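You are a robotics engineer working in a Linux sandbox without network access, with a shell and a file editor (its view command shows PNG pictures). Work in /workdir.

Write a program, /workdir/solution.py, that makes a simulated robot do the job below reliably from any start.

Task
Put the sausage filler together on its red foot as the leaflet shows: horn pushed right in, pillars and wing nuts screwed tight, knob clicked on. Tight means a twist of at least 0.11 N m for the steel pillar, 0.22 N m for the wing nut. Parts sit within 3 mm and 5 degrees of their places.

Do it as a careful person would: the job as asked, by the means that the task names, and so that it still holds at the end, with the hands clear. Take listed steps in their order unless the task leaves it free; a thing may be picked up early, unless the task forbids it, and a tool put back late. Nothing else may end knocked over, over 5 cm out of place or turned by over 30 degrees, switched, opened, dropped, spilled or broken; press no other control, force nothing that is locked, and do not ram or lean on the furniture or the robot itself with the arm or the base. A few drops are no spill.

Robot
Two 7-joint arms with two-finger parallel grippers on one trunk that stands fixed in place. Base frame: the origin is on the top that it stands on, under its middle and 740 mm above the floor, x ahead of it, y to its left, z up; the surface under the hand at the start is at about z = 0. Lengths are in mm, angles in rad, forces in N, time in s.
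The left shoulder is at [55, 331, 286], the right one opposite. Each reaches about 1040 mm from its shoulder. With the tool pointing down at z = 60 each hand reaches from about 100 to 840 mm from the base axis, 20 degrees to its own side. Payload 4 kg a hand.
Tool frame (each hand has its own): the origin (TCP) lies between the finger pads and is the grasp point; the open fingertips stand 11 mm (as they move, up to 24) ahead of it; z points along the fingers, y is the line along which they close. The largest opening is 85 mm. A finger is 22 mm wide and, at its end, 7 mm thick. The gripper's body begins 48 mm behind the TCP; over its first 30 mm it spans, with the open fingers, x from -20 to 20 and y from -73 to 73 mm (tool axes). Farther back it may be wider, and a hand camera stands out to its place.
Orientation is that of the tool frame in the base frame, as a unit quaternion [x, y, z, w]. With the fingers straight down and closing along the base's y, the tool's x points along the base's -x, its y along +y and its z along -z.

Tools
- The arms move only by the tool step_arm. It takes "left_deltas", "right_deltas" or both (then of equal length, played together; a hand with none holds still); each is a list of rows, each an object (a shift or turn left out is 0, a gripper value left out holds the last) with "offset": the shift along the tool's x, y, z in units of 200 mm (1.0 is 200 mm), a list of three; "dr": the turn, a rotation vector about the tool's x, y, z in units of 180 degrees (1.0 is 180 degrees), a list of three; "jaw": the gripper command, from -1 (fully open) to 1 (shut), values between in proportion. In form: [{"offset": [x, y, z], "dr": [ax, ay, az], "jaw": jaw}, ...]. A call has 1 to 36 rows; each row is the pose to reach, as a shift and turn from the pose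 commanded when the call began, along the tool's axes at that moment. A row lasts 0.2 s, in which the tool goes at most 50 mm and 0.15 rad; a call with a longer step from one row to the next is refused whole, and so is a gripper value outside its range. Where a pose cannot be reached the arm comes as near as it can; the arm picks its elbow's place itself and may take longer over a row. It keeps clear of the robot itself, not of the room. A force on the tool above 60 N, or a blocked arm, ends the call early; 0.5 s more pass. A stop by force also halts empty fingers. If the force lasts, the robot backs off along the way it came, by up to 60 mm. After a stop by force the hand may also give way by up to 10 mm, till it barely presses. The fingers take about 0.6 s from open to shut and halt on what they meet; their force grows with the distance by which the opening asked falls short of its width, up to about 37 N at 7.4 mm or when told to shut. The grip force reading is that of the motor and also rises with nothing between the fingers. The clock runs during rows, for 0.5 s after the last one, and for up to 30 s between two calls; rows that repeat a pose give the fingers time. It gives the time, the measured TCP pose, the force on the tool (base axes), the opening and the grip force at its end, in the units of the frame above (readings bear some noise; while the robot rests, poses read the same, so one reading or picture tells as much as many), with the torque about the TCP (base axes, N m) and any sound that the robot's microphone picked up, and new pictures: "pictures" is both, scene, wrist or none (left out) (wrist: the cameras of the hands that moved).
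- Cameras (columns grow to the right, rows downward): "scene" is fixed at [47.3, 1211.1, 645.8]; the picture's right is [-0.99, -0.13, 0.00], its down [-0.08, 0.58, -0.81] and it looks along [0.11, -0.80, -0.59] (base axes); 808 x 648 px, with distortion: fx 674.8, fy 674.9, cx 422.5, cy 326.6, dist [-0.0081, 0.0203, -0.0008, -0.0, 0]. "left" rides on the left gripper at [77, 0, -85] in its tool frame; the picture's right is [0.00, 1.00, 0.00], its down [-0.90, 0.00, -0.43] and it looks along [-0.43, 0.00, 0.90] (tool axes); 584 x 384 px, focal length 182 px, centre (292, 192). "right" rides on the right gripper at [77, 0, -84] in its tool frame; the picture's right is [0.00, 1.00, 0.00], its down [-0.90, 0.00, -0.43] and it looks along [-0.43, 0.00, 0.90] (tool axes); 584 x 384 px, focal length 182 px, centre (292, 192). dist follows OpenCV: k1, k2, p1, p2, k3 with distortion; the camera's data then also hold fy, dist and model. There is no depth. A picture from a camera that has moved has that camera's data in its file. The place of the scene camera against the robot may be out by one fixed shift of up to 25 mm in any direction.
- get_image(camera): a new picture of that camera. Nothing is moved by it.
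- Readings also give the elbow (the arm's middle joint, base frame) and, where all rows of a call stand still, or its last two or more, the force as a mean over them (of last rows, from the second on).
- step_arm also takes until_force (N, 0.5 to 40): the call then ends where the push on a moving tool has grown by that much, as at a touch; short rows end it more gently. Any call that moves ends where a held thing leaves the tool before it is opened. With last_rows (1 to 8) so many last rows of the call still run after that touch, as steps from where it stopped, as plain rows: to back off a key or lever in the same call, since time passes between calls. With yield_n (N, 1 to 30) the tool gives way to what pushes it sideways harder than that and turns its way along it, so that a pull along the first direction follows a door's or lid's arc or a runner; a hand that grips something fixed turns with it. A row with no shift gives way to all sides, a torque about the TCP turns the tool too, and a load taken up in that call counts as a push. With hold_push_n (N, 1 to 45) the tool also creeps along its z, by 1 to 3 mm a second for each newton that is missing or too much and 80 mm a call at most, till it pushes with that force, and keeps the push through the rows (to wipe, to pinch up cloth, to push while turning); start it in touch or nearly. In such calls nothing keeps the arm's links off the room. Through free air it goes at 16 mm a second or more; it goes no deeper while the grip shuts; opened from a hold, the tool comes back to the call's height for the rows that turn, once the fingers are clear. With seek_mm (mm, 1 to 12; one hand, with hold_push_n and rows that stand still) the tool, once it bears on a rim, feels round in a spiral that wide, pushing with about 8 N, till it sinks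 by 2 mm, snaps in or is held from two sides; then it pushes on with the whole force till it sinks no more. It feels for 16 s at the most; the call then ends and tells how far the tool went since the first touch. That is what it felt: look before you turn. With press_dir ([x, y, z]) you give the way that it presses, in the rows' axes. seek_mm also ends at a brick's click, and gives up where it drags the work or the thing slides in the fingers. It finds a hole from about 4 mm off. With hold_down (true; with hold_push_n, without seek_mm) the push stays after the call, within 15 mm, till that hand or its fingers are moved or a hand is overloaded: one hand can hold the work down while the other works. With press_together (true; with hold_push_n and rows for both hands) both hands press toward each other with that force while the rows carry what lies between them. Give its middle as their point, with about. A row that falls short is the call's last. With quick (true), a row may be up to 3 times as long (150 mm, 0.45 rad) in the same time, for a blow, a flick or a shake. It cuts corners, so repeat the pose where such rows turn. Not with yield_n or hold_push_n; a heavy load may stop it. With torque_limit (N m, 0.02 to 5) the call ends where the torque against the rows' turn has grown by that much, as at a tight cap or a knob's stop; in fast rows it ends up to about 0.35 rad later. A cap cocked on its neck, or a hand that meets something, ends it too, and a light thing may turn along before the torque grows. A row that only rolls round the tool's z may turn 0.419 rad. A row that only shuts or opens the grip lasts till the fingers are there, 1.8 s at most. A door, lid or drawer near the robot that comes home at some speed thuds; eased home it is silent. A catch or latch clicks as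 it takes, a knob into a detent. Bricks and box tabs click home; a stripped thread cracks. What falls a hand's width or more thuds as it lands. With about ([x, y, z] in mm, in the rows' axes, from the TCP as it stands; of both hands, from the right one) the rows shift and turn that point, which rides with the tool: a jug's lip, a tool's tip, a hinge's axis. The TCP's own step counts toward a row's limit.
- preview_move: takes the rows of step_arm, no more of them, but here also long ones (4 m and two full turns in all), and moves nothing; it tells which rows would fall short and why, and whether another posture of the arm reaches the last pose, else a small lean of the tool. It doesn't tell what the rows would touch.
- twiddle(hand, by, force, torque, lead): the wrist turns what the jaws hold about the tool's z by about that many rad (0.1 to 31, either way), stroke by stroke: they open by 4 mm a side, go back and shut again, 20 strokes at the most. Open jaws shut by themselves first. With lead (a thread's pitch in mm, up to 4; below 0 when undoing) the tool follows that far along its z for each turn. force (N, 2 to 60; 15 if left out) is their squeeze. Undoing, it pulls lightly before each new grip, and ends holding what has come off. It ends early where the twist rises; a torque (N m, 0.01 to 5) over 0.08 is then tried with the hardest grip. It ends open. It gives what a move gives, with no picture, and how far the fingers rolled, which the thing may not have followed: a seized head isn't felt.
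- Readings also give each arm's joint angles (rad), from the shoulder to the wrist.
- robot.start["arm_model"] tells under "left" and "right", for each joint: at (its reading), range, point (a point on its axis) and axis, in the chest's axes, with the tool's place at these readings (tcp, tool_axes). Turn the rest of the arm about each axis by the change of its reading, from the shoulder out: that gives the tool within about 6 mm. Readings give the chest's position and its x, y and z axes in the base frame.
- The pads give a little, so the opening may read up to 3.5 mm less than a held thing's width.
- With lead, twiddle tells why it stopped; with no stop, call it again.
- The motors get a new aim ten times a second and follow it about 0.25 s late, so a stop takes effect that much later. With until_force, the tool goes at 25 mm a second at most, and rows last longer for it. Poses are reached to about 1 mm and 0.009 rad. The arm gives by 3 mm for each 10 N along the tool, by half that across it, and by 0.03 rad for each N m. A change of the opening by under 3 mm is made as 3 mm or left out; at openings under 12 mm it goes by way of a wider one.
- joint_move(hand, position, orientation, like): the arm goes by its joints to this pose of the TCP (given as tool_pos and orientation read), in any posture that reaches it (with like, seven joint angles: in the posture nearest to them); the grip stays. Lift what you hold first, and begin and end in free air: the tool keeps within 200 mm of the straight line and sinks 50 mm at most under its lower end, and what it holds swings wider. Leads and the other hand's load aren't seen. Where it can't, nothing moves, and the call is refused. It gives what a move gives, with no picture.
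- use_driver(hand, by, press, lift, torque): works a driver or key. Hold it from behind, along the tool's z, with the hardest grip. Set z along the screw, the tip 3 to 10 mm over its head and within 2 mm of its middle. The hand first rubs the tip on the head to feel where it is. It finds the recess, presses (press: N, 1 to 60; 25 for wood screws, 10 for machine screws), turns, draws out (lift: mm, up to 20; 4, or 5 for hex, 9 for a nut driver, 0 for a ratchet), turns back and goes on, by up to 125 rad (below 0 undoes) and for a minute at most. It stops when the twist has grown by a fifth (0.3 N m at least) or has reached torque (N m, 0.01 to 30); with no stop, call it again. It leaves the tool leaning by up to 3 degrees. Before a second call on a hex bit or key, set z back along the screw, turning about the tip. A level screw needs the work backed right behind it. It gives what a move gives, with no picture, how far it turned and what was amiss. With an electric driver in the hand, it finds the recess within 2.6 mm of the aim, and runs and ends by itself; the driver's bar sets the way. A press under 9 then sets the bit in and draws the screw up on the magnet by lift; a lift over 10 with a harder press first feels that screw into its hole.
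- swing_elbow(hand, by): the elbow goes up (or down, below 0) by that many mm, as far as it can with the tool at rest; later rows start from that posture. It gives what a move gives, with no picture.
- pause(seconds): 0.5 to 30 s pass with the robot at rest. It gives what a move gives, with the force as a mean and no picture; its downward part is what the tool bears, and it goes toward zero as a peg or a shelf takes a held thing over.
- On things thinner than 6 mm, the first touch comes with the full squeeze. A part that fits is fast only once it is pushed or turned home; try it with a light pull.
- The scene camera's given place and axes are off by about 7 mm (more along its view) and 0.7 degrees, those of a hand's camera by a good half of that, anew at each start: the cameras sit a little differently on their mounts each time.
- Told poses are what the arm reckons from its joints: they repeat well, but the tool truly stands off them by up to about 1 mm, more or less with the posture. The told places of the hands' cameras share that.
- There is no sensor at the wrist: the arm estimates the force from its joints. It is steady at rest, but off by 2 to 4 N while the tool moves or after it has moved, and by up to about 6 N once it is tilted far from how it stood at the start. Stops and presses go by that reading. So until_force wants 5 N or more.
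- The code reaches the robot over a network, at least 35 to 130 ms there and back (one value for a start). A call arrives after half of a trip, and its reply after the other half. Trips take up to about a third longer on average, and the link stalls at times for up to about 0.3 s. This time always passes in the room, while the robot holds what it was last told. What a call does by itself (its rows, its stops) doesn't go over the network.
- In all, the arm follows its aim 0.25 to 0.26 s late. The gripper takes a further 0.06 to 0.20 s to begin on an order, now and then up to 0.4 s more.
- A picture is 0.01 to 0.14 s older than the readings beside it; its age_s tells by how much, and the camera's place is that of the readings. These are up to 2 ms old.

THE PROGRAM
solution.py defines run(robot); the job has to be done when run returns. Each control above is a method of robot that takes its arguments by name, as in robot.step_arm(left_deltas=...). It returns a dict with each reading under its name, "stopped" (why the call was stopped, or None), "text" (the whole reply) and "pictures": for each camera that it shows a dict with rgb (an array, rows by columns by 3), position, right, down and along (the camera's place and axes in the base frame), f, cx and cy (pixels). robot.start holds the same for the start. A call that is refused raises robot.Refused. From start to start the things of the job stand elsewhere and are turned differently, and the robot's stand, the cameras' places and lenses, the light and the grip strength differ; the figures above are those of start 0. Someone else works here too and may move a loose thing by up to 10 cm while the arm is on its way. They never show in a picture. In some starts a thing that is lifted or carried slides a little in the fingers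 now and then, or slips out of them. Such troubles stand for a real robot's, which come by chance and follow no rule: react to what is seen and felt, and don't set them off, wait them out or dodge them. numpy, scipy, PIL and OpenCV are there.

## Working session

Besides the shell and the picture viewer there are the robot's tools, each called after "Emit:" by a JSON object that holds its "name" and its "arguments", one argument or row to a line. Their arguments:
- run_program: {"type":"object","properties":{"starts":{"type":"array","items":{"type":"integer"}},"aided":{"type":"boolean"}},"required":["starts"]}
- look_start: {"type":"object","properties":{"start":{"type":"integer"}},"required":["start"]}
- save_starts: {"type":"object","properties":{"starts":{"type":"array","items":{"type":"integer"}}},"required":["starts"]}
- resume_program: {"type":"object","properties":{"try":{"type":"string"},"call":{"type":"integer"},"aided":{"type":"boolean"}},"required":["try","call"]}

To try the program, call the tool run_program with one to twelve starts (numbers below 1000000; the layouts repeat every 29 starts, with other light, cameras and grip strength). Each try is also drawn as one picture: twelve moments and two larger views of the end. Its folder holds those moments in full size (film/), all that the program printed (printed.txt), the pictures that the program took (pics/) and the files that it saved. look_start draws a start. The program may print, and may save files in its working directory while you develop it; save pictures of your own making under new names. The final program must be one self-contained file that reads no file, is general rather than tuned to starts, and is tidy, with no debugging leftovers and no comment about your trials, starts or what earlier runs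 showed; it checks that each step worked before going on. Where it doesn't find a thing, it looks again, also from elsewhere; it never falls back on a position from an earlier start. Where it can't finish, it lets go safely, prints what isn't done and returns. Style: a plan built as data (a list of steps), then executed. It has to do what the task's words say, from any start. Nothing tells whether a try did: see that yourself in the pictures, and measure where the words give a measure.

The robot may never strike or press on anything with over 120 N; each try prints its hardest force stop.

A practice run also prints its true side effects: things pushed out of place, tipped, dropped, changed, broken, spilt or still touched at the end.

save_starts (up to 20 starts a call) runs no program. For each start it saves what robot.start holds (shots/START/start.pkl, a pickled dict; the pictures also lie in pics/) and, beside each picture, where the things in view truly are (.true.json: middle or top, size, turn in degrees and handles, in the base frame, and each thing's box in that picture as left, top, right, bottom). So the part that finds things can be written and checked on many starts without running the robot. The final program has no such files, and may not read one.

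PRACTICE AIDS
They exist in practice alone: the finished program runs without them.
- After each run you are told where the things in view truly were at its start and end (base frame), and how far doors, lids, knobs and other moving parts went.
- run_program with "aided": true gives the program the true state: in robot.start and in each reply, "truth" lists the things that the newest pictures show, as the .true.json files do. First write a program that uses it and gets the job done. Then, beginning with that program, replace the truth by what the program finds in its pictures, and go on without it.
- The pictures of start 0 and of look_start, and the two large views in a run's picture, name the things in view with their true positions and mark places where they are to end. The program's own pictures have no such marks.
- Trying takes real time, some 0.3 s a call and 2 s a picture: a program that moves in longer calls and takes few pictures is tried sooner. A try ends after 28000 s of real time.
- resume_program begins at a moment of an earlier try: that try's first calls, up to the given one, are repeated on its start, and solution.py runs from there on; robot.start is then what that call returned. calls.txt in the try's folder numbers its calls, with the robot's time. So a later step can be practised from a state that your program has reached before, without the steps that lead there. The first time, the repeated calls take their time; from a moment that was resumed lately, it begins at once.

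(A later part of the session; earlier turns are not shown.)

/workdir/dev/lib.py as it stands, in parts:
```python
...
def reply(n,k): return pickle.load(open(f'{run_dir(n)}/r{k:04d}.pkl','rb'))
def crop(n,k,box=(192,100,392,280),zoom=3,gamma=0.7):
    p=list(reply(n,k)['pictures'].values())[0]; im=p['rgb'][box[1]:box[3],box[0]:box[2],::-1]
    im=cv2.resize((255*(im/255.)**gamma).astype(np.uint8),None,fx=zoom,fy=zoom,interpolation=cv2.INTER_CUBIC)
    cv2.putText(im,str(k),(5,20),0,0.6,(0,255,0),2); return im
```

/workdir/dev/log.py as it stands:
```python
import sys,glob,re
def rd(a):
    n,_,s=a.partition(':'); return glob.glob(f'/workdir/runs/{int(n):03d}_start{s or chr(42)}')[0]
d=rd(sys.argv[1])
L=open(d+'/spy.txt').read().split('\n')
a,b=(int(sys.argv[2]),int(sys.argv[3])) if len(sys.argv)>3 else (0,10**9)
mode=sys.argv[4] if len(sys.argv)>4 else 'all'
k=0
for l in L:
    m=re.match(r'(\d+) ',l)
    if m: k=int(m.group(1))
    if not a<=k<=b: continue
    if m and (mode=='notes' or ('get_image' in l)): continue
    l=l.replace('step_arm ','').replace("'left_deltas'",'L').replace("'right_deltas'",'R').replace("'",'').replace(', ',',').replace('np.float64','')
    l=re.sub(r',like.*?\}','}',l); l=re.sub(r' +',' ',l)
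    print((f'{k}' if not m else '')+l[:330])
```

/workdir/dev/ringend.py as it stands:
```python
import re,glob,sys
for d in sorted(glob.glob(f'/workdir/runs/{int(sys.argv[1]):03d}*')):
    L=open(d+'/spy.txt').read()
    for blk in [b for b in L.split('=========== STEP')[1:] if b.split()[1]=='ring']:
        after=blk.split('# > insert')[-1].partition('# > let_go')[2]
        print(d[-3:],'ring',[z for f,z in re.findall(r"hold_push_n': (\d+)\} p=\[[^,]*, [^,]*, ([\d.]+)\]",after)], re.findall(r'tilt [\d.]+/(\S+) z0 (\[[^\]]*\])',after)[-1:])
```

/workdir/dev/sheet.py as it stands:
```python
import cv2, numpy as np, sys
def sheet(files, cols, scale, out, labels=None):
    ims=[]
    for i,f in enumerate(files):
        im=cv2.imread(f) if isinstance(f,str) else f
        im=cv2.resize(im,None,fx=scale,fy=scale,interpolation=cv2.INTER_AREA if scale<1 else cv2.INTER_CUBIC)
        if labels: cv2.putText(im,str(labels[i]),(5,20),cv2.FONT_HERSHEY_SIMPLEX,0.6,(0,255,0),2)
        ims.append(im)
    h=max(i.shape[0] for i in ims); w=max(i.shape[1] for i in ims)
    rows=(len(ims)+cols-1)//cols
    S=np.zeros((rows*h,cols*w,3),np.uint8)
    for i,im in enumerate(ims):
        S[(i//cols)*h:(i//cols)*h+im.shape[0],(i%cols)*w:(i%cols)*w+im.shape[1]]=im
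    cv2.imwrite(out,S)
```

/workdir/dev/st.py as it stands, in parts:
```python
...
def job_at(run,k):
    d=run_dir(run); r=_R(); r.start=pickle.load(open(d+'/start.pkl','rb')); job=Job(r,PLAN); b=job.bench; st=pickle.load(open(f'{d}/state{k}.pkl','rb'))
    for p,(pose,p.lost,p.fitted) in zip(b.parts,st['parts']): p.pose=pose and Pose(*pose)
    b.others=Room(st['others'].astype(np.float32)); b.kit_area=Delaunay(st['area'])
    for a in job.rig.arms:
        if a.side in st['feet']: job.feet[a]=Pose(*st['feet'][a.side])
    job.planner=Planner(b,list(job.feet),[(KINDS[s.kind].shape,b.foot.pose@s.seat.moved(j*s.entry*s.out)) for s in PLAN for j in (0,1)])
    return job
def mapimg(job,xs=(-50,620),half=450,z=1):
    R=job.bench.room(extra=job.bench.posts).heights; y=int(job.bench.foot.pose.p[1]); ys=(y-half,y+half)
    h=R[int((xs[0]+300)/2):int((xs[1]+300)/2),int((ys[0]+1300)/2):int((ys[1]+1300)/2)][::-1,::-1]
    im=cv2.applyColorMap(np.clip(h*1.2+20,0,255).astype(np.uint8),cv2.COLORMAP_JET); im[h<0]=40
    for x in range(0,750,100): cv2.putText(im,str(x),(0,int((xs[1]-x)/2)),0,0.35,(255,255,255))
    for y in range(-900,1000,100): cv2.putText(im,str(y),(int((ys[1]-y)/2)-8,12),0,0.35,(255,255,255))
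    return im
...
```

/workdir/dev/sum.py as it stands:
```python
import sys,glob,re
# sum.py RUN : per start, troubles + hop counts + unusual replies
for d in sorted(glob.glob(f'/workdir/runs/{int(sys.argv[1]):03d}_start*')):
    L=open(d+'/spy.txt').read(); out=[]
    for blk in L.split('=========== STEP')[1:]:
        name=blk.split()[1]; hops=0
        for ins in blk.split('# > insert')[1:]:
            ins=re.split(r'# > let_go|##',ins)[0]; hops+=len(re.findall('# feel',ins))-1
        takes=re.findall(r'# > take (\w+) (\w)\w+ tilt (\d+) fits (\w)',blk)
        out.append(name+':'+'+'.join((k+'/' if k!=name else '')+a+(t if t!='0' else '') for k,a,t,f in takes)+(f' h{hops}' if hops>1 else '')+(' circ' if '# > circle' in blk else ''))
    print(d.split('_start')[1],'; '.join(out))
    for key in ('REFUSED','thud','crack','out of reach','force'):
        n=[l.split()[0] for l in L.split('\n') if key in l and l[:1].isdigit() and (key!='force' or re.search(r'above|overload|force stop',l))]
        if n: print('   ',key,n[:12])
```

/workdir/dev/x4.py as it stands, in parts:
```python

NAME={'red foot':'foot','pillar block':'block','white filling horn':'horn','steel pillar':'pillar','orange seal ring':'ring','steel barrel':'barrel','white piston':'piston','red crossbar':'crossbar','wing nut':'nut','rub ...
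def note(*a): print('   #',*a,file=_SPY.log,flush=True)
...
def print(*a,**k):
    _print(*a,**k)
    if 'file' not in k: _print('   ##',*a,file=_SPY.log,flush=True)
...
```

```bash
cd /workdir; python3 dev/sum.py 65; python3 dev/ringend.py 65; python3 dev/log.py 65:115 70 125 | grep -v "# feel" | cut -c1-280 | head -70; cat > dev/t9.py <<'EOF'
from st import *
job=job_at('065:115',0)
im=mapimg(job,half=620); cv2.imwrite('/workdir/dev/out/m.png',cv2.resize(im,None,fx=2,fy=2))
EOF
cd dev; python3 t9.py
```

```text
113 horn:crossbar/r+l22 circ; pillar:l h9; pillar:l h17; ring:l; barrel:r; piston:r7; crossbar:r7; nut:l7+l h2; nut:l7+l h2; buffer:l; knob:r
114 horn:buffer/l+l7; pillar:l h4; pillar:r h4; ring:l circ; barrel:l; piston:l7; crossbar:l7; nut:r h2; nut:r h2; buffer:l; knob:r7
115 horn:barrel/l+r7+r7+l7+l7+r7+r7+l7+r15 h31 circ; pillar:l+l+r h2 circ; pillar:r90+l45+l45+l+r90+r90+r45+l h2 circ; ring:l22+r circ
113 ring ['96.1', '85.9', '79.6'] [('0', '[55.0, 63.0]')]
114 ring ['95.8', '85.1', '82.4'] [('0', '[55.0, 63.0]')]
115 ring ['101.9', '99.5', '95.3', '101.5', '96.5', '92.5', '97.1', '92.6', '87.3', '95.0', '83.4', '78.2'] []
70 # sightings foot [(0.32,0.57,304,-27,38),(0.27,0.52,320,-27,38),(0.07,0.38,297,27,38),(0.06,0.37,281,-76,38)]
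70 # search foot (array([304.,-27., 38.]),no truth)
70 # > circle 
71 116.2 joint_move {hand: right} p=[543.9,-411.0,286.9] F=[0.4,-1.6,0.6] T=[0.15,0.01,0.05] w=85.1 g=0.0 q=-0.09,0.32,0.00,1.56,0.13,1.07,0.12 
72 123.8 joint_move {hand: right} p=[312.0,-27.4,258.7] F=[0.2,-1.4,0.8] T=[0.29,-0.02,-0.1] w=85.1 g=0.0 q=0.87,0.25,-0.00,1.73,0.00,1.16,-2.29 
74 129.0 joint_move {hand: right} p=[312.0,-27.1,189.7] F=[-1.0,-0.7,2.2] T=[0.12,-0.15,-0.03] w=85.1 g=0.0 q=0.85,0.34,-0.03,1.85,0.02,0.95,-0.82 
76 134.5 joint_move {hand: right} p=[311.8,-26.9,189.6] F=[0.4,0.1,1.5] T=[0.07,0.0,-0.02] w=85.1 g=0.0 q=0.89,0.34,0.01,1.86,-0.00,0.94,0.80 
78 139.6 joint_move {hand: right} p=[312.1,-26.8,189.5] F=[0.3,-2.3,1.0] T=[0.43,0.03,0.02] w=85.1 g=0.0 q=0.81,0.34,-0.07,1.86,0.03,0.94,2.27 
79 # fit foot n=10 sup=0.77 moved [-2.39 -2.14 -0. ] no truth
79 # > circle 
80 141.9 {R: 2} p=[312.8,-26.6,257.0] F=[0.2,-0.3,1.6] T=[0.15,-0.02,0.07] w=85.1 g=0.0 q=0.80,0.26,-0.09,1.72,0.02,1.16,2.28 
81 145.9 joint_move {hand: right} p=[552.8,-411.6,314.0] F=[0.4,1.1,3.5] T=[-0.05,0.09,0.04] w=85.1 g=0.0 q=-0.16,0.46,0.02,1.23,-0.02,1.45,1.16 
82 149.9 joint_move {hand: right} p=[265.9,-861.2,359.7] F=[-0.4,-0.2,1.6] T=[0.08,-0.08,0.1] w=85.1 g=0.1 q=-1.20,0.67,0.01,0.74,-0.01,1.74,0.01 
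83 154.0 joint_move {hand: left} p=[573.1,390.9,315.3] F=[0.1,1.2,-1.0] T=[-0.27,0.12,-0.05] w=85.1 g=0.1 q=-0.13,0.50,-0.01,1.16,0.01,1.48,1.15 
84 158.1 joint_move {hand: left} p=[310.0,-29.5,263.0] F=[0.8,0.2,-0.4] T=[-0.06,0.09,-0.06] w=85.1 g=0.0 q=0.94,0.35,-0.03,1.58,0.01,1.22,2.29 
86 163.3 joint_move {hand: left} p=[310.0,-29.0,189.0] F=[-1.5,0.0,-1.7] T=[-0.05,-0.16,-0.05] w=85.1 g=0.1 q=0.96,0.43,-0.00,1.72,0.00,1.00,0.80 
88 168.7 joint_move {hand: left} p=[310.4,-29.6,189.1] F=[-2.5,0.6,-1.0] T=[-0.18,-0.34,-0.1] w=85.1 g=0.0 q=0.96,0.42,0.00,1.72,-0.00,0.99,-0.79 
90 173.8 joint_move {hand: left} p=[310.2,-29.2,190.0] F=[-1.6,-1.5,-2.0] T=[0.14,-0.22,-0.07] w=85.1 g=0.0 q=0.98,0.42,0.03,1.72,-0.02,1.00,-2.28 
91 # fit foot n=9 sup=0.72 moved [ 1.02 0.43 -0. ] no truth
91 # sightings piston [(0.47,0.8,109,-172,66),(0.18,0.54,297,-476,66),(0.18,0.53,304,-396,66),(0.16,0.6,312,-29,66)]
91 # sightings knob [(0.58,0.75,292,-289,16),(0.13,0.46,121,-171,16),(0.13,0.41,306,146,16),(0.12,0.41,373,108,16)]
91 # sightings horn [(0.55,0.83,329,247,13),(0.26,0.65,355,258,13),(0.19,0.59,244,-369,13),(0.19,0.51,297,-451,13)]
91 # sightings barrel [(0.51,0.67,181,17,45),(0.08,0.41,314,-226,45),(0.06,0.25,244,-391,45),(0.05,0.2,461,-5,45)]
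91 # sightings nut [(0.46,0.76,258,314,10),(0.41,0.72,130,245,10),(0.08,0.42,95,-479,10),(0.06,0.4,17,-173,10)]
91 # sightings block [(0.48,0.66,335,117,8),(0.14,0.48,49,-324,8),(0.14,0.39,324,158,8),(0.11,0.4,563,-155,8)]
91 # sightings buffer [(0.63,0.86,315,-231,7),(0.09,0.39,362,104,7),(0.08,0.38,347,408,7),(0.0,0.66,162,19,7)]
91 # sightings crossbar [(0.59,0.89,113,177,7),(0.19,0.44,342,-38,7),(0.19,0.42,342,-20,7),(0.15,0.4,280,-37,7)]
91 # sightings ring [(0.32,0.42,160,-381,4),(0.03,0.21,-17,-89,4),(0.03,0.21,-23,-179,4),(0.03,0.19,434,87,4)]
91 # sightings pillar [(0.44,0.82,361,103,88),(0.42,0.79,308,132,88),(0.34,0.72,308,132,72),(0.33,0.77,362,103,72)]
91 # search block (array([335.,117., 8.]),err [ 0.69 1.33 -5. ] yaw 150.8/-29.0 tilt 0.0/0 z0 [0.0,25.0])
91 # search horn (array([329.,247., 13.]),err [-0.95 1.19 -0.36] yaw 22.5/-68.0 tilt 0.0/90 z0 [0.0,25.0])
91 # search pillar (array([361.,103., 88.]),err [1.27 1.76 0.2 ] yaw 29.8/-119.0 tilt 0.0/0 z0 [16.0,161.0])
91 # search pillar (array([308.,132., 88.]),err [0.3 0.85 0.2 ] yaw 27.8/-119.0 tilt 0.0/0 z0 [16.0,161.0])
91 # search ring (array([ 160.,-381., 4.]),err [-0.04 0.7 0. ] yaw -0.0/146.0 tilt 0.0/0 z0 [0.0,8.0])
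91 # search barrel (array([181., 17., 45.]),err [-0.25 1.01 0. ] yaw -0.0/-132.0 tilt 0.0/0 z0 [0.0,90.0])
91 # search piston (array([ 109.,-172., 66.]),err [-1. 1.01 0. ] yaw -0.0/-48.0 tilt 0.0/0 z0 [0.0,132.0])
91 # search crossbar (array([113.,177., 7.]),err [ 0.11 0.77 -0. ] yaw 12.0/12.0 tilt 0.0/0 z0 [0.0,14.0])
91 # search nut (array([258.,314., 10.]),err [ 0.2 0.95 -0.75] yaw 156.3/156.0 tilt 0.0/0 z0 [0.0,21.0])
91 # search nut (array([130.,245., 10.]),err [-0.67 -0.05 -0.75] yaw 102.6/-78.0 tilt 0.0/0 z0 [0.0,21.0])
91 # search buffer (array([ 315.,-231., 7.]),err [-0.93 0.78 0. ] yaw -0.0/-101.0 tilt 0.0/0 z0 [0.0,14.0])
91 # search knob (array([ 292.,-289., 16.]),err [ 0.38 0.91 -0.5 ] yaw -0.0/-81.0 tilt 0.0/0 z0 [0.0,33.0])
91 # =========== STEP 0 horn at spy call 91
91 # > take barrel left tilt 0 fits False [180.75 17.01 0. ]->[ 220. -198.97 0. ]
92 216.8 joint_move {hand: left} p=[181.0,16.7,188.8] F=[-1.4,0.4,-0.7] T=[-0.14,-0.1,0.02] w=85.1 g=0.1 q=1.14,0.22,-0.08,2.03,0.03,0.89,1.91 
93 # confirm barrel n=1 sup=0.81 moved [ 0.86 -0.58 0. ] err [0.61 0.43 0. ] yaw -0.0/-132.0 tilt 0.0/0 z0 [0.0,90.0]
94 218.1 {L: 1} p=[181.1,16.7,188.8] F=[-0.5,-1.0,-2.3] T=[0.08,0.01,-0.02] w=69.2 g=0.0 q=1.13,0.22,-0.08,2.03,0.02,0.89,1.93 
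95 221.1 {L: 12,until_force: 9} p=[181.9,16.5,132.5] F=[0.7,0.6,0.5] T=[-0.06,0.11,-0.06] w=69.2 g=0.0 q=1.17,0.33,-0.04,2.12,0.02,0.69,1.92 
96 221.8 {L: 1} p=[181.7,17.0,128.2] F=[-1.7,-0.4,-0.2] T=[-0.07,-0.2,-0.02] w=69.2 g=0.1 q=1.17,0.34,-0.04,2.13,0.03,0.67,1.92 
97 # confirm barrel n=1 sup=0.76 moved [ 0.04 -0.24 0. ] err [0.65 0.2 0. ] yaw -0.0/-132.0 tilt 0.0/0 z0 [0.0,90.0]
98 224.3 {L: 9,until_force: 9} p=[181.2,15.6,87.6] F=[0.0,-0.2,0.0] T=[-0.16,-0.06,-0.03] w=69.2 g=0.0 q=1.16,0.44,-0.05,2.17,0.03,0.54,1.90 
99 225.1 {L: 1} p=[182.2,16.2,84.3] F=[-1.0,-0.4,-0.1] T=[-0.08,-0.08,-0.02] w=69.2 g=0.0 q=1.16,0.45,-0.05,2.17,0.04,0.53,1.91 
100 227.3 {L: 1} p=[182.2,16.4,83.2] F=[0.5,0.4,-1.2] T=[-0.22,0.09,-0.06] w=58.1 g=24.6 q=1.16,0.45,-0.05,2.18,0.04,0.52,1.91 
100 # > set_down 
100 # > carry_over 
101 229.6 {L: 3} p=[167.5,-27.0,108.6] F=[-0.6,1.1,-4.8] T=[-0.23,-0.12,0.04] w=58.1 g=24.8 q=1.23,0.44,-0.05,2.04,0.04,0.66,1.90 
102 231.3 joint_move {hand: left} p=[167.8,-26.8,108.1] F=[-1.7,0.3,-4.2] T=[-0.14,-0.27,0.0] w=58.1 g=25.1 q=1.24,0.44,-0.04,2.04,0.02,0.65,1.84 
103 233.8 {L: 9} p=[220.0,-199.2,107.4] F=[-1.1,0.7,-6.1] T=[-0.26,-0.16,-0.03] w=58.1 g=24.9 q=1.27,0.77,-0.01,1.38,0.02,1.00,1.86 
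104 234.8 {L: 2,until_force: 9} p=[220.5,-198.8,98.9] F=[-0.2,-0.8,-3.3] T=[0.07,-0.11,-0.08] w=58.1 g=24.9 q=1.26,0.78,-0.02,1.40,0.01,0.97,1.86 
104 # > see_cargo 
105 # fit barrel n=1 sup=0.62 moved [ 0.23 -0.33 0.17] err [ 0.99 0.03 -0.38] yaw 0.3/-132.0 tilt 0.5/0 z0 [16.0,106.0]
105 # fit barrel n=1 sup=0.61 moved [ 0.31 -0.33 -0.39] err [ 1.06 0.03 -0.94] yaw 0.4/-132.0 tilt 0.5/0 z0 [16.0,106.0]
105 # fit barrel n=1 sup=0.63 moved [ 0.36 -0.33 4.24] err [ 1.11 0.03 -1.32] yaw 0.4/-132.0 tilt 0.6/0 z0 [16.0,106.0]
105 # fit barrel n=1 sup=0.36 moved [ 0.63 -0.23 3.64] err [ 1.38 0.13 -6.92] yaw 0.4/-132.0 tilt 0.8/0 z0 [16.0,106.0]
106 237.6 {L: 23,until_force: 5} p=[220.7,-199.0,83.1] F=[0.2,0.5,-2.0] T=[-0.06,0.07,-0.04] w=58.1 g=25.3 q=1.26,0.80,-0.02,1.41,0.02,0.94,1.85 stopped in row 11 (left hand): the force on the tool changed by as much as was asked; the commanded pose now lies on the rows line,as f
106 # > let_go 
107 238.6 {L: 1} p=[220.7,-199.1,83.2] F=[-1.5,0.6,-0.1] T=[-0.06,-0.18,-0.03] w=69.6 g=0.0 q=1.26,0.80,-0.02,1.41,0.02,0.94,1.85 
107 # > take horn right tilt 7 fits True [329.05 247.19 0.14]->[222.03 -29.19 21.5 ]
108 244.4 {L: 5} p=[221.3,-197.7,263.7] F=[-1.2,-1.5,-2.9] T=[0.15,-0.27,0.02] w=69.6 g=0.1 q=1.25,0.61,-0.04,1.14,0.01,1.39,1.86 
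109 246.1 {L: 1} p=[221.2,-197.9,264.7] F=[-0.2,0.5,-1.4] T=[-0.14,-0.09,0.0] w=85.1 g=0.1 q=1.25,0.61,-0.04,1.14,0.01,1.39,1.87 
110 248.9 joint_move {hand: left} p=[566.6,85.9,297.0] F=[-2.1,-3.2,-1.9] T=[0.29,-0.38,0.0] w=85.1 g=0.1 q=0.45,0.63,0.01,1.00,-0.01,1.50,1.25 
```

View /workdir/dev/out/m.png

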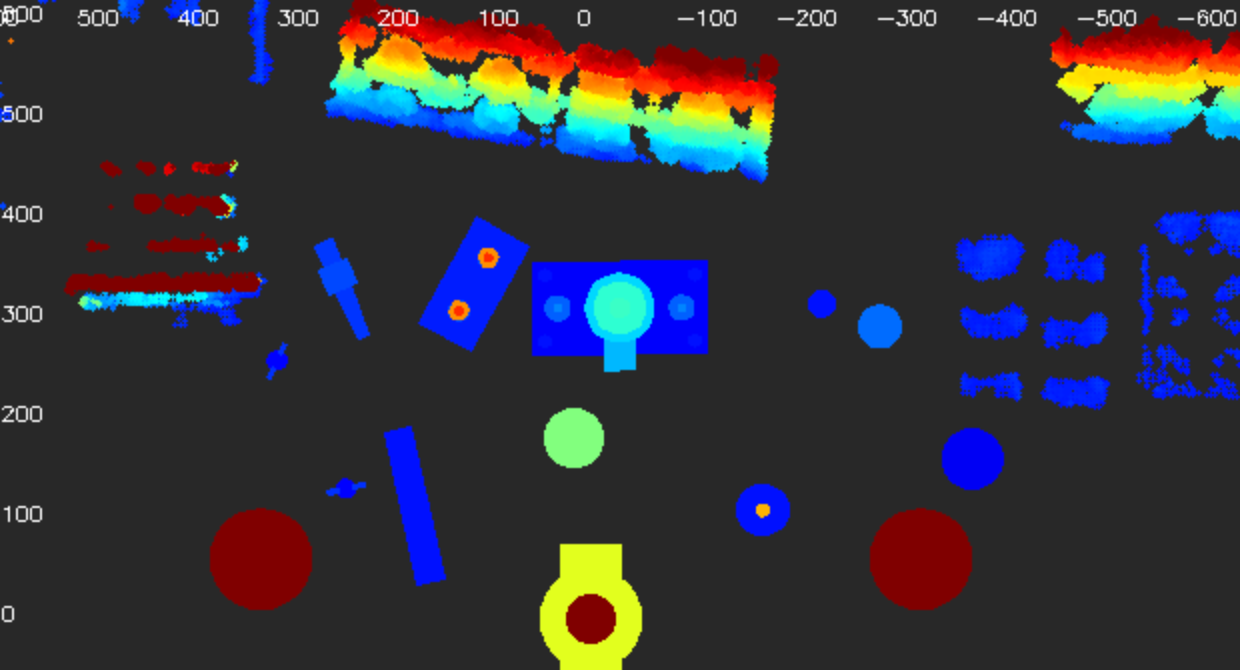

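```bash
cd /workdir && python3 dev/log.py 65:115 111 175 | grep -v "# feel\|sightings" | cut -c1-300 | head -75
```

```text
111 251.9 joint_move {hand: left} p=[588.5,538.7,328.5] F=[-0.8,-0.1,-1.9] T=[-0.07,-0.24,0.01] w=85.1 g=0.1 q=-0.37,0.65,0.02,0.87,-0.02,1.63,0.64 
112 254.7 joint_move {hand: left} p=[265.5,861.2,360.2] F=[0.7,1.4,-1.6] T=[-0.25,0.14,0.01] w=85.1 g=0.1 q=-1.20,0.67,0.02,0.74,-0.02,1.74,0.01 
113 259.2 joint_move {hand: right} p=[670.4,-355.4,302.2] F=[-0.3,-1.1,2.2] T=[0.32,-0.05,0.09] w=85.1 g=0.0 q=-0.03,0.74,-0.03,0.79,0.07,1.57,-0.40 
114 262.9 joint_move {hand: right} p=[339.7,251.7,264.2] F=[1.7,-14.2,26.3] T=[1.94,0.56,0.43] w=85.8 g=0.1 q=1.13,0.75,-0.05,0.90,0.10,1.34,-0.78 
114 ## horn: the right arm was held up at [340. 252. 264.]
114 # > recover 
115 263.7 {R: 1} p=[339.4,251.9,264.1] F=[1.4,-14.0,26.1] T=[1.96,0.52,0.42] w=85.8 g=0.3 q=1.13,0.75,-0.05,0.90,0.10,1.34,-0.78 
115 # > look_round 
115 # > circle 
116 268.2 joint_move {hand: right} p=[670.1,-353.6,311.5] F=[-0.9,0.1,0.8] T=[0.02,-0.23,-0.07] w=85.1 g=0.1 q=-0.02,0.71,0.02,0.82,0.02,1.54,-0.38 
117 272.1 joint_move {hand: right} p=[266.0,-861.4,359.8] F=[1.2,-0.8,1.8] T=[0.15,0.17,0.06] w=85.1 g=0.1 q=-1.19,0.67,0.04,0.74,-0.03,1.74,0.02 
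118 276.2 joint_move {hand: left} p=[466.8,532.6,320.8] F=[-1.0,0.1,-1.1] T=[-0.03,-0.06,-0.06] w=85.1 g=0.0 q=-0.47,0.35,-0.01,1.39,0.00,1.41,1.15 
119 280.3 joint_move {hand: left} p=[339.3,251.8,247.0] F=[-0.2,1.1,-1.3] T=[-0.23,-0.05,0.02] w=85.1 g=0.1 q=0.17,0.04,-0.10,2.03,0.00,1.07,2.30 
121 285.5 joint_move {hand: left} p=[339.8,251.5,211.5] F=[-0.3,-0.9,1.6] T=[0.06,-0.06,-0.08] w=85.1 g=0.1 q=0.23,0.09,-0.04,2.11,0.01,0.94,0.80 
123 290.9 joint_move {hand: left} p=[339.6,251.8,212.7] F=[-1.6,-1.0,-2.3] T=[0.01,-0.2,0.04] w=85.1 g=0.1 q=0.32,0.08,0.06,2.11,-0.00,0.95,-0.79 
125 296.1 joint_move {hand: left} p=[339.7,251.5,211.6] F=[-1.2,-0.7,-3.3] T=[0.03,-0.15,-0.1] w=85.1 g=0.0 q=0.30,0.08,0.03,2.12,-0.00,0.94,-2.29 
126 # confirm block n=4 sup=0.44 moved [-6.55 -2.03 0. ] err [10.14 -2.7 -5. ] yaw 154.1/-26.0 tilt 0.0/0 z0 [0.0,25.0]
126 # confirm horn n=4 sup=0.31 moved [-5.57 1.28 0. ] err [-0.52 3.47 -0.36] yaw 28.9/-51.0 tilt 0.0/90 z0 [0.0,25.0]
126 # confirm pillar n=4 LOST 0.20 err [17.3 0.85 0.2 ] yaw 27.8/-117.0 tilt 0.0/0 z0 [16.0,161.0]
126 # confirm nut n=4 sup=0.64 moved [0.12 0.03 0. ] err [ 0.33 0.97 -0.75] yaw 156.6/156.0 tilt 0.0/0 z0 [0.0,21.0]
126 # search pillar (array([292.,133., 88.]),err [1.21 1.88 0.2 ] yaw 34.0/-117.0 tilt 0.0/0 z0 [16.0,161.0])
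126 # truth {name: white filling horn,centre: [324.0,245.0,13.0],size: [29.0,25.0,102.0],yaw: -51.0,tilt: 90,foot_top_z: [0.0,25.0]}
126 # > take horn right tilt 7 fits True [323.48 248.47 0.14]->[222.03 -29.19 21.5 ]
127 321.7 {L: 1} p=[339.5,251.5,256.3] F=[-0.7,0.5,-2.6] T=[-0.12,-0.16,0.0] w=85.1 g=0.1 q=0.30,0.02,0.03,2.02,0.00,1.10,-2.29 
128 325.8 joint_move {hand: left} p=[464.9,532.8,325.8] F=[-0.7,-0.7,-2.0] T=[-0.03,-0.11,-0.07] w=85.1 g=0.0 q=-0.45,0.34,0.02,1.38,-0.01,1.42,-1.14 
129 329.8 joint_move {hand: left} p=[266.2,861.5,359.4] F=[-1.5,0.4,-0.1] T=[-0.11,-0.25,-0.11] w=85.1 g=0.1 q=-1.19,0.67,0.04,0.74,-0.03,1.74,0.01 
130 334.1 joint_move {hand: right} p=[669.8,-350.2,307.4] F=[1.0,-0.9,1.1] T=[0.3,0.12,-0.01] w=85.1 g=0.0 q=-0.02,0.73,-0.02,0.79,0.05,1.57,1.24 
131 338.4 joint_move {hand: right} p=[331.1,255.8,268.7] F=[-0.5,-9.2,18.5] T=[1.44,0.66,0.26] w=86.6 g=1.8 q=1.14,0.76,-0.06,0.87,0.10,1.38,2.46 
132 # confirm pillar n=1 sup=0.36 moved [ 7.31 -3.76 0. ] err [29.58 -8. 0.2 ] yaw 31.6/-115.0 tilt 0.0/0 z0 [16.0,161.0]
132 ## horn: the pillar is not where it was
132 # > recover 
133 339.6 {R: 1} p=[330.8,256.0,268.7] F=[-0.7,-8.5,18.3] T=[1.41,0.63,0.26] w=86.6 g=2.0 q=1.14,0.76,-0.06,0.87,0.10,1.38,2.46 
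133 # > look_round 
133 # > circle 
134 343.9 joint_move {hand: right} p=[669.8,-349.3,314.2] F=[1.6,1.5,1.8] T=[-0.11,0.24,0.05] w=85.1 g=0.0 q=-0.02,0.71,0.01,0.80,0.03,1.56,1.23 
135 348.2 joint_move {hand: right} p=[266.4,-860.9,359.9] F=[1.7,0.3,1.9] T=[0.15,0.27,-0.04] w=85.1 g=0.2 q=-1.19,0.66,0.05,0.74,-0.04,1.74,0.02 
136 352.3 joint_move {hand: left} p=[461.6,531.9,322.3] F=[0.2,1.7,-0.7] T=[-0.37,0.04,-0.09] w=85.1 g=0.1 q=-0.47,0.34,-0.01,1.40,0.00,1.40,1.15 
137 356.4 joint_move {hand: left} p=[331.4,255.5,247.5] F=[-1.9,1.2,-0.6] T=[-0.17,-0.26,-0.07] w=85.1 g=0.1 q=0.15,0.01,-0.12,2.06,0.00,1.07,2.30 
139 361.5 joint_move {hand: left} p=[331.3,255.8,193.3] F=[-1.1,-0.5,-0.6] T=[-0.02,-0.06,0.02] w=85.1 g=0.0 q=0.21,0.10,-0.06,2.17,0.01,0.87,0.80 
141 362.4 {L: 1} p=[330.3,256.3,214.6] F=[-1.3,0.5,-2.3] T=[-0.11,-0.18,-0.1] w=85.1 g=0.2 q=0.21,0.06,-0.06,2.13,0.01,0.95,0.80 
142 367.7 joint_move {hand: left} p=[331.2,255.9,212.0] F=[-1.7,-1.0,-1.2] T=[0.05,-0.21,-0.02] w=85.1 g=0.1 q=0.27,0.07,0.01,2.13,-0.00,0.95,-0.79 
144 372.9 joint_move {hand: left} p=[331.4,255.7,194.5] F=[-0.5,1.4,0.8] T=[-0.34,-0.12,-0.03] w=85.1 g=0.1 q=0.35,0.09,0.10,2.17,-0.02,0.88,-2.27 
145 # confirm block n=4 sup=0.24 moved [-2.43 -7.96 0. ] err [23.72 -6.66 -5. ] yaw 155.8/-31.0 tilt 0.0/0 z0 [0.0,25.0]
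145 # confirm horn n=4 LOST 0.22 err [ 2.48 5.47 -0.36] yaw 28.9/-6.0 tilt 0.0/90 z0 [0.0,25.0]
145 # confirm pillar n=4 LOST 0.20 err [16.21 2.88 0.2 ] yaw 34.0/-122.0 tilt 0.0/0 z0 [16.0,161.0]
145 # confirm nut n=4 sup=0.60 moved [ 0.06 -0.12 0. ] err [ 0.39 0.86 -0.75] yaw 155.6/156.0 tilt 0.0/0 z0 [0.0,21.0]
145 # search horn (array([321.,244., 13.]),err [ 0.11 1.04 -0.36] yaw 84.0/-6.0 tilt 0.0/90 z0 [0.0,25.0])
145 # search pillar (array([277.,131., 88.]),err [1.3 1.17 0.2 ] yaw 29.1/-122.0 tilt 0.0/0 z0 [16.0,161.0])
145 # truth {name: white filling horn,centre: [321.0,243.0,13.0],size: [29.0,25.0,102.0],yaw: -6.0,tilt: 90,foot_top_z: [0.0,25.0]}
145 # > take horn left tilt 7 fits True [321.11 244.04 0.14]->[222.03 -29.19 21.5 ]
146 396.9 {L: 1} p=[331.3,255.6,212.1] F=[-1.0,0.5,-3.0] T=[-0.17,-0.13,-0.02] w=85.1 g=0.1 q=0.35,0.06,0.10,2.14,-0.01,0.94,-2.28 
147 407.6 joint_move {hand: left} p=[322.1,254.7,209.4] F=[-1.3,0.0,-0.6] T=[-0.13,-0.16,-0.01] w=85.1 g=0.0 q=0.36,0.07,-0.07,2.14,0.16,0.97,1.16 
148 # confirm horn n=1 sup=0.77 moved [ 0.02 -0.26 0. ] err [ 0.13 0.77 -0.36] yaw 84.1/-6.0 tilt 0.0/90 z0 [0.0,25.0]
149 409.0 {L: 1} p=[322.2,254.8,209.6] F=[0.5,1.1,1.2] T=[-0.36,0.09,0.02] w=40.7 g=0.0 q=0.35,0.08,-0.06,2.14,0.15,0.97,1.17 
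150 414.9 {L: 27,until_force: 9} p=[322.4,256.2,75.7] F=[-0.5,0.5,-0.3] T=[-0.22,-0.08,-0.12] w=40.7 g=0.0 q=0.45,0.40,0.04,2.36,0.27,0.44,1.02 
151 415.7 {L: 1} p=[322.3,254.8,71.7] F=[0.8,0.9,0.1] T=[-0.18,0.1,-0.02] w=40.7 g=0.0 q=0.45,0.41,0.04,2.36,0.27,0.42,1.01 
152 # confirm horn n=1 sup=0.71 moved [0.19 0.06 0. ] err [ 0.32 0.83 -0.36] yaw 83.9/-6.0 tilt 0.0/90 z0 [0.0,25.0]
153 418.2 {L: 9,until_force: 9} p=[322.5,254.5,38.3] F=[0.1,0.1,-2.9] T=[-0.04,-0.02,0.05] w=40.7 g=0.0 q=0.48,0.52,0.09,2.39,0.31,0.28,0.96 stopped in row 9 (left hand): the force on the tool changed by as much as was asked; the commanded pose now lies on the rows line,as far along as the tool got
153 ## horn: something is in the way at [322. 254. 38.]
153 # > recover 
154 419.0 {L: 1} p=[322.3,254.6,38.2] F=[0.0,-0.2,-2.8] T=[-0.01,-0.04,0.04] w=40.7 g=0.0 q=0.48,0.52,0.08,2.39,0.31,0.28,0.97 
154 # > look_round 
154 # > circle 
155 420.6 {L: 4} p=[322.9,255.0,195.3] F=[-1.2,-0.3,-2.6] T=[0.05,-0.15,-0.03] w=40.7 g=0.0 q=0.37,0.10,-0.05,2.16,0.16,0.92,1.16 
156 421.7 {L: 1} p=[323.0,255.0,195.2] F=[-1.2,-0.2,-2.4] T=[0.02,-0.15,-0.01] w=85.1 g=0.0 q=0.37,0.11,-0.05,2.16,0.16,0.92,1.15 
157 425.8 joint_move {hand: left} p=[322.9,254.4,192.0] F=[-1.2,0.2,-0.9] T=[-0.12,-0.28,0.01] w=85.1 g=0.1 q=0.19,0.09,-0.10,2.19,0.01,0.87,2.29 
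159 430.9 joint_move {hand: left} p=[322.1,254.2,189.5] F=[-0.6,-0.8,-0.3] T=[-0.09,-0.08,-0.08] w=84.7 g=0.0 q=0.28,0.08,0.00,2.20,0.00,0.85,0.80 
161 431.8 {L: 1} p=[322.6,254.7,212.1] F=[0.6,1.7,-2.4] T=[-0.34,0.07,-0.08] w=84.7 g=0.0 q=0.28,0.04,0.00,2.16,0.00,0.94,0.80 
162 437.2 joint_move {hand: left} p=[322.6,254.6,212.3] F=[-2.1,0.2,-1.1] T=[-0.05,-0.35,-0.06] w=85.1 g=0.1 q=0.32,0.04,0.05,2.15,-0.01,0.94,-0.79 
164 442.4 joint_move {hand: left} p=[322.2,254.6,189.4] F=[-1.5,0.0,-1.3] T=[-0.12,-0.22,0.03] w=84.7 g=0.0 q=0.38,0.08,0.12,2.21,-0.01,0.85,-2.28 
165 # confirm block n=4 sup=0.34 moved [-5.06 -0.83 0. ] err [18.66 -7.49 -5. ] yaw 151.9/-31.0 tilt 0.0/0 z0 [0.0,25.0]
165 # confirm pillar n=4 sup=0.52 moved [ 0.01 -0.04 0. ] err [1.32 1.13 0.2 ] yaw 28.6/-122.0 tilt 0.0/0 z0 [16.0,161.0]
165 # confirm nut n=4 sup=0.65 moved [ 0.28 -0.14 0. ] err [ 0.66 0.71 -0.75] yaw 156.3/156.0 tilt 0.0/0 z0 [0.0,21.0]
165 # search horn (array([321.,244., 13.]),err [ 0.21 0.86 -0.36] yaw 83.9/-6.0 tilt 0.0/90 z0 [0.0,25.0])
165 # truth {name: white filling horn,centre: [321.0,243.0,13.0],size: [29.0,25.0,102.0],yaw: -6.0,tilt: 90,foot_top_z: [0.0,25.0]}
```

View /workdir/runs/065_start115/film.png

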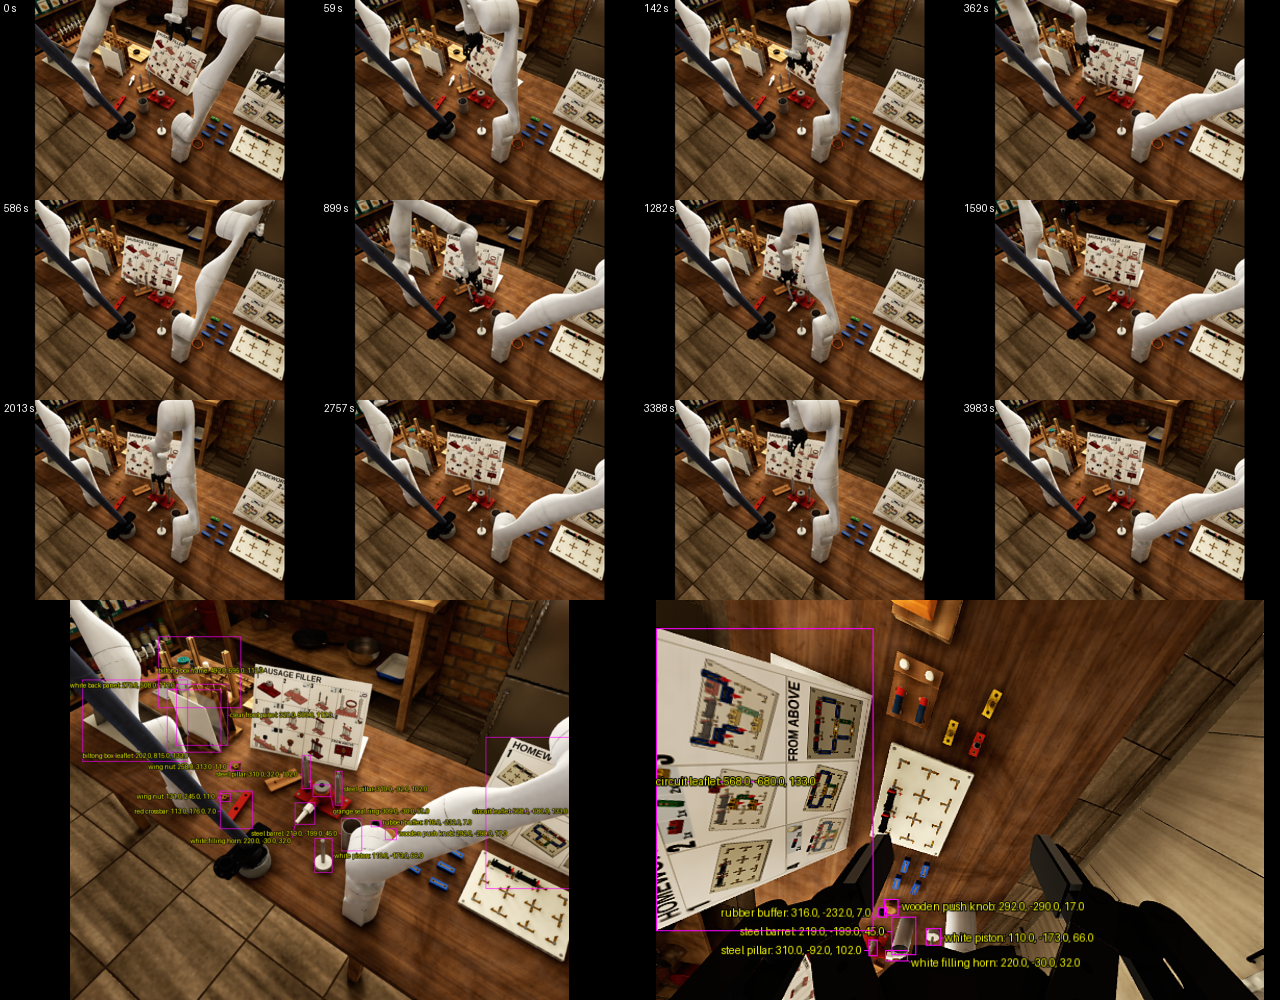

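```bash
cd /workdir && ls runs/065_start115/film | head -20; cat > dev/t9.py <<'EOF'
from lib import *
ims=[crop('065:115',k,(0,0,584,384),1.1,0.8) for k in (85,120,122,124,132,140)]
cv2.imwrite('/workdir/dev/out/m.png',np.vstack([np.hstack(ims[i:i+2]) for i in (0,2,4)]))
for k in (85,120,126,132,138,145):
    print(k,[(t['name'][:14],t['centre'],t['yaw']) for t in reply('065:115',k)['truth'] if t['name'] not in ('red foot',)][:14])
EOF
cd dev; python3 t9.py
```

```text
00_0s.png
01_59s.png
02_142s.png
03_362s.png
04_586s.png
05_899s.png
06_1282s.png
07_1590s.png
08_2013s.png
09_2757s.png
10_3388s.png
11_3983s.png
85 [('orange seal ri', [160.0, -382.0, 4.0], 146.0), ('steel barrel', [181.0, 16.0, 45.0], -132.0), ('white piston', [110.0, -173.0, 66.0], -48.0), ('red crossbar', [113.0, 176.0, 7.0], 12.0), ('rubber buffer', [316.0, -232.0, 7.0], -101.0), ('white filling ', [330.0, 246.0, 13.0], -68.0), ('steel pillar', [308.0, 131.0, 88.0], -119.0), ('steel pillar', [360.0, 101.0, 88.0], -119.0), ('wing nut', [131.0, 245.0, 11.0], -78.0), ('wing nut', [258.0, 313.0, 11.0], 156.0), ('wooden push kn', [292.0, -290.0, 17.0], -81.0), ('pillar block', [334.0, 116.0, 13.0], -29.0), ('sausage filler', [563.0, 32.0, 133.0], -99.0), ('circuit leafle', [568.0, -680.0, 133.0], -90.0)]
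120 [('orange seal ri', [160.0, -382.0, 4.0], 146.0), ('steel barrel', [219.0, -199.0, 45.0], -132.0), ('white piston', [110.0, -173.0, 66.0], -48.0), ('red crossbar', [113.0, 176.0, 7.0], 12.0), ('rubber buffer', [316.0, -232.0, 7.0], -101.0), ('white filling ', [324.0, 245.0, 13.0], -51.0), ('steel pillar', [291.0, 131.0, 88.0], -117.0), ('steel pillar', [345.0, 105.0, 88.0], -117.0), ('wing nut', [131.0, 245.0, 11.0], -78.0), ('wing nut', [258.0, 313.0, 11.0], 156.0), ('wooden push kn', [292.0, -290.0, 17.0], -81.0), ('sausage filler', [491.0, 112.0, 141.0], -87.0), ('pillar block', [318.0, 118.0, 13.0], -26.0), ('clear front pa', [317.0, 509.0, 112.0], 90.0)]
126 [('orange seal ri', [160.0, -382.0, 4.0], 146.0), ('steel barrel', [219.0, -199.0, 45.0], -132.0), ('white piston', [110.0, -173.0, 66.0], -48.0), ('red crossbar', [113.0, 176.0, 7.0], 12.0), ('rubber buffer', [316.0, -232.0, 7.0], -101.0), ('white filling ', [324.0, 245.0, 13.0], -51.0), ('steel pillar', [291.0, 131.0, 88.0], -117.0), ('steel pillar', [345.0, 105.0, 88.0], -117.0), ('wing nut', [131.0, 245.0, 11.0], -78.0), ('wing nut', [258.0, 313.0, 11.0], 156.0), ('wooden push kn', [292.0, -290.0, 17.0], -81.0), ('sausage filler', [491.0, 112.0, 141.0], -87.0), ('pillar block', [318.0, 118.0, 13.0], -26.0), ('clear front pa', [317.0, 509.0, 112.0], 90.0)]
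132 [('orange seal ri', [160.0, -382.0, 4.0], 146.0), ('steel barrel', [219.0, -199.0, 45.0], -132.0), ('white piston', [110.0, -173.0, 66.0], -48.0), ('red crossbar', [113.0, 176.0, 7.0], 12.0), ('rubber buffer', [316.0, -232.0, 7.0], -101.0), ('white filling ', [322.0, 244.0, 13.0], -11.0), ('steel pillar', [285.0, 132.0, 88.0], -115.0), ('steel pillar', [339.0, 107.0, 88.0], -115.0), ('wing nut', [131.0, 245.0, 11.0], -78.0), ('wing nut', [258.0, 313.0, 11.0], 156.0), ('wooden push kn', [292.0, -290.0, 17.0], -81.0), ('sausage filler', [354.0, 219.0, 162.0], -77.0), ('biltong box le', [202.0, 815.0, 133.0], 90.0), ('pillar block', [312.0, 119.0, 13.0], -24.0)]
138 [('orange seal ri', [160.0, -382.0, 4.0], 146.0), ('steel barrel', [219.0, -199.0, 45.0], -132.0), ('white piston', [110.0, -173.0, 66.0], -48.0), ('red crossbar', [113.0, 176.0, 7.0], 12.0), ('rubber buffer', [316.0, -232.0, 7.0], -101.0), ('white filling ', [321.0, 243.0, 13.0], -6.0), ('steel pillar', [276.0, 130.0, 88.0], -122.0), ('steel pillar', [328.0, 99.0, 88.0], -121.0), ('wing nut', [131.0, 245.0, 11.0], -78.0), ('wing nut', [258.0, 313.0, 11.0], 156.0), ('wooden push kn', [292.0, -290.0, 17.0], -81.0), ('sausage filler', [459.0, 152.0, 133.0], -79.0), ('pillar block', [302.0, 114.0, 13.0], -31.0), ('clear front pa', [320.0, 509.0, 112.0], 90.0)]
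145 [('orange seal ri', [160.0, -382.0, 4.0], 146.0), ('steel barrel', [219.0, -199.0, 45.0], -132.0), ('white piston', [110.0, -173.0, 66.0], -48.0), ('red crossbar', [113.0, 176.0, 7.0], 12.0), ('rubber buffer', [316.0, -232.0, 7.0], -101.0), ('white filling ', [321.0, 243.0, 13.0], -6.0), ('steel pillar', [276.0, 130.0, 88.0], -122.0), ('steel pillar', [328.0, 99.0, 88.0], -121.0), ('wing nut', [131.0, 245.0, 11.0], -78.0), ('wing nut', [258.0, 313.0, 11.0], 156.0), ('wooden push kn', [292.0, -290.0, 17.0], -81.0), ('sausage filler', [459.0, 152.0, 133.0], -79.0), ('pillar block', [302.0, 114.0, 13.0], -31.0), ('clear front pa', [320.0, 509.0, 112.0], 90.0)]
```

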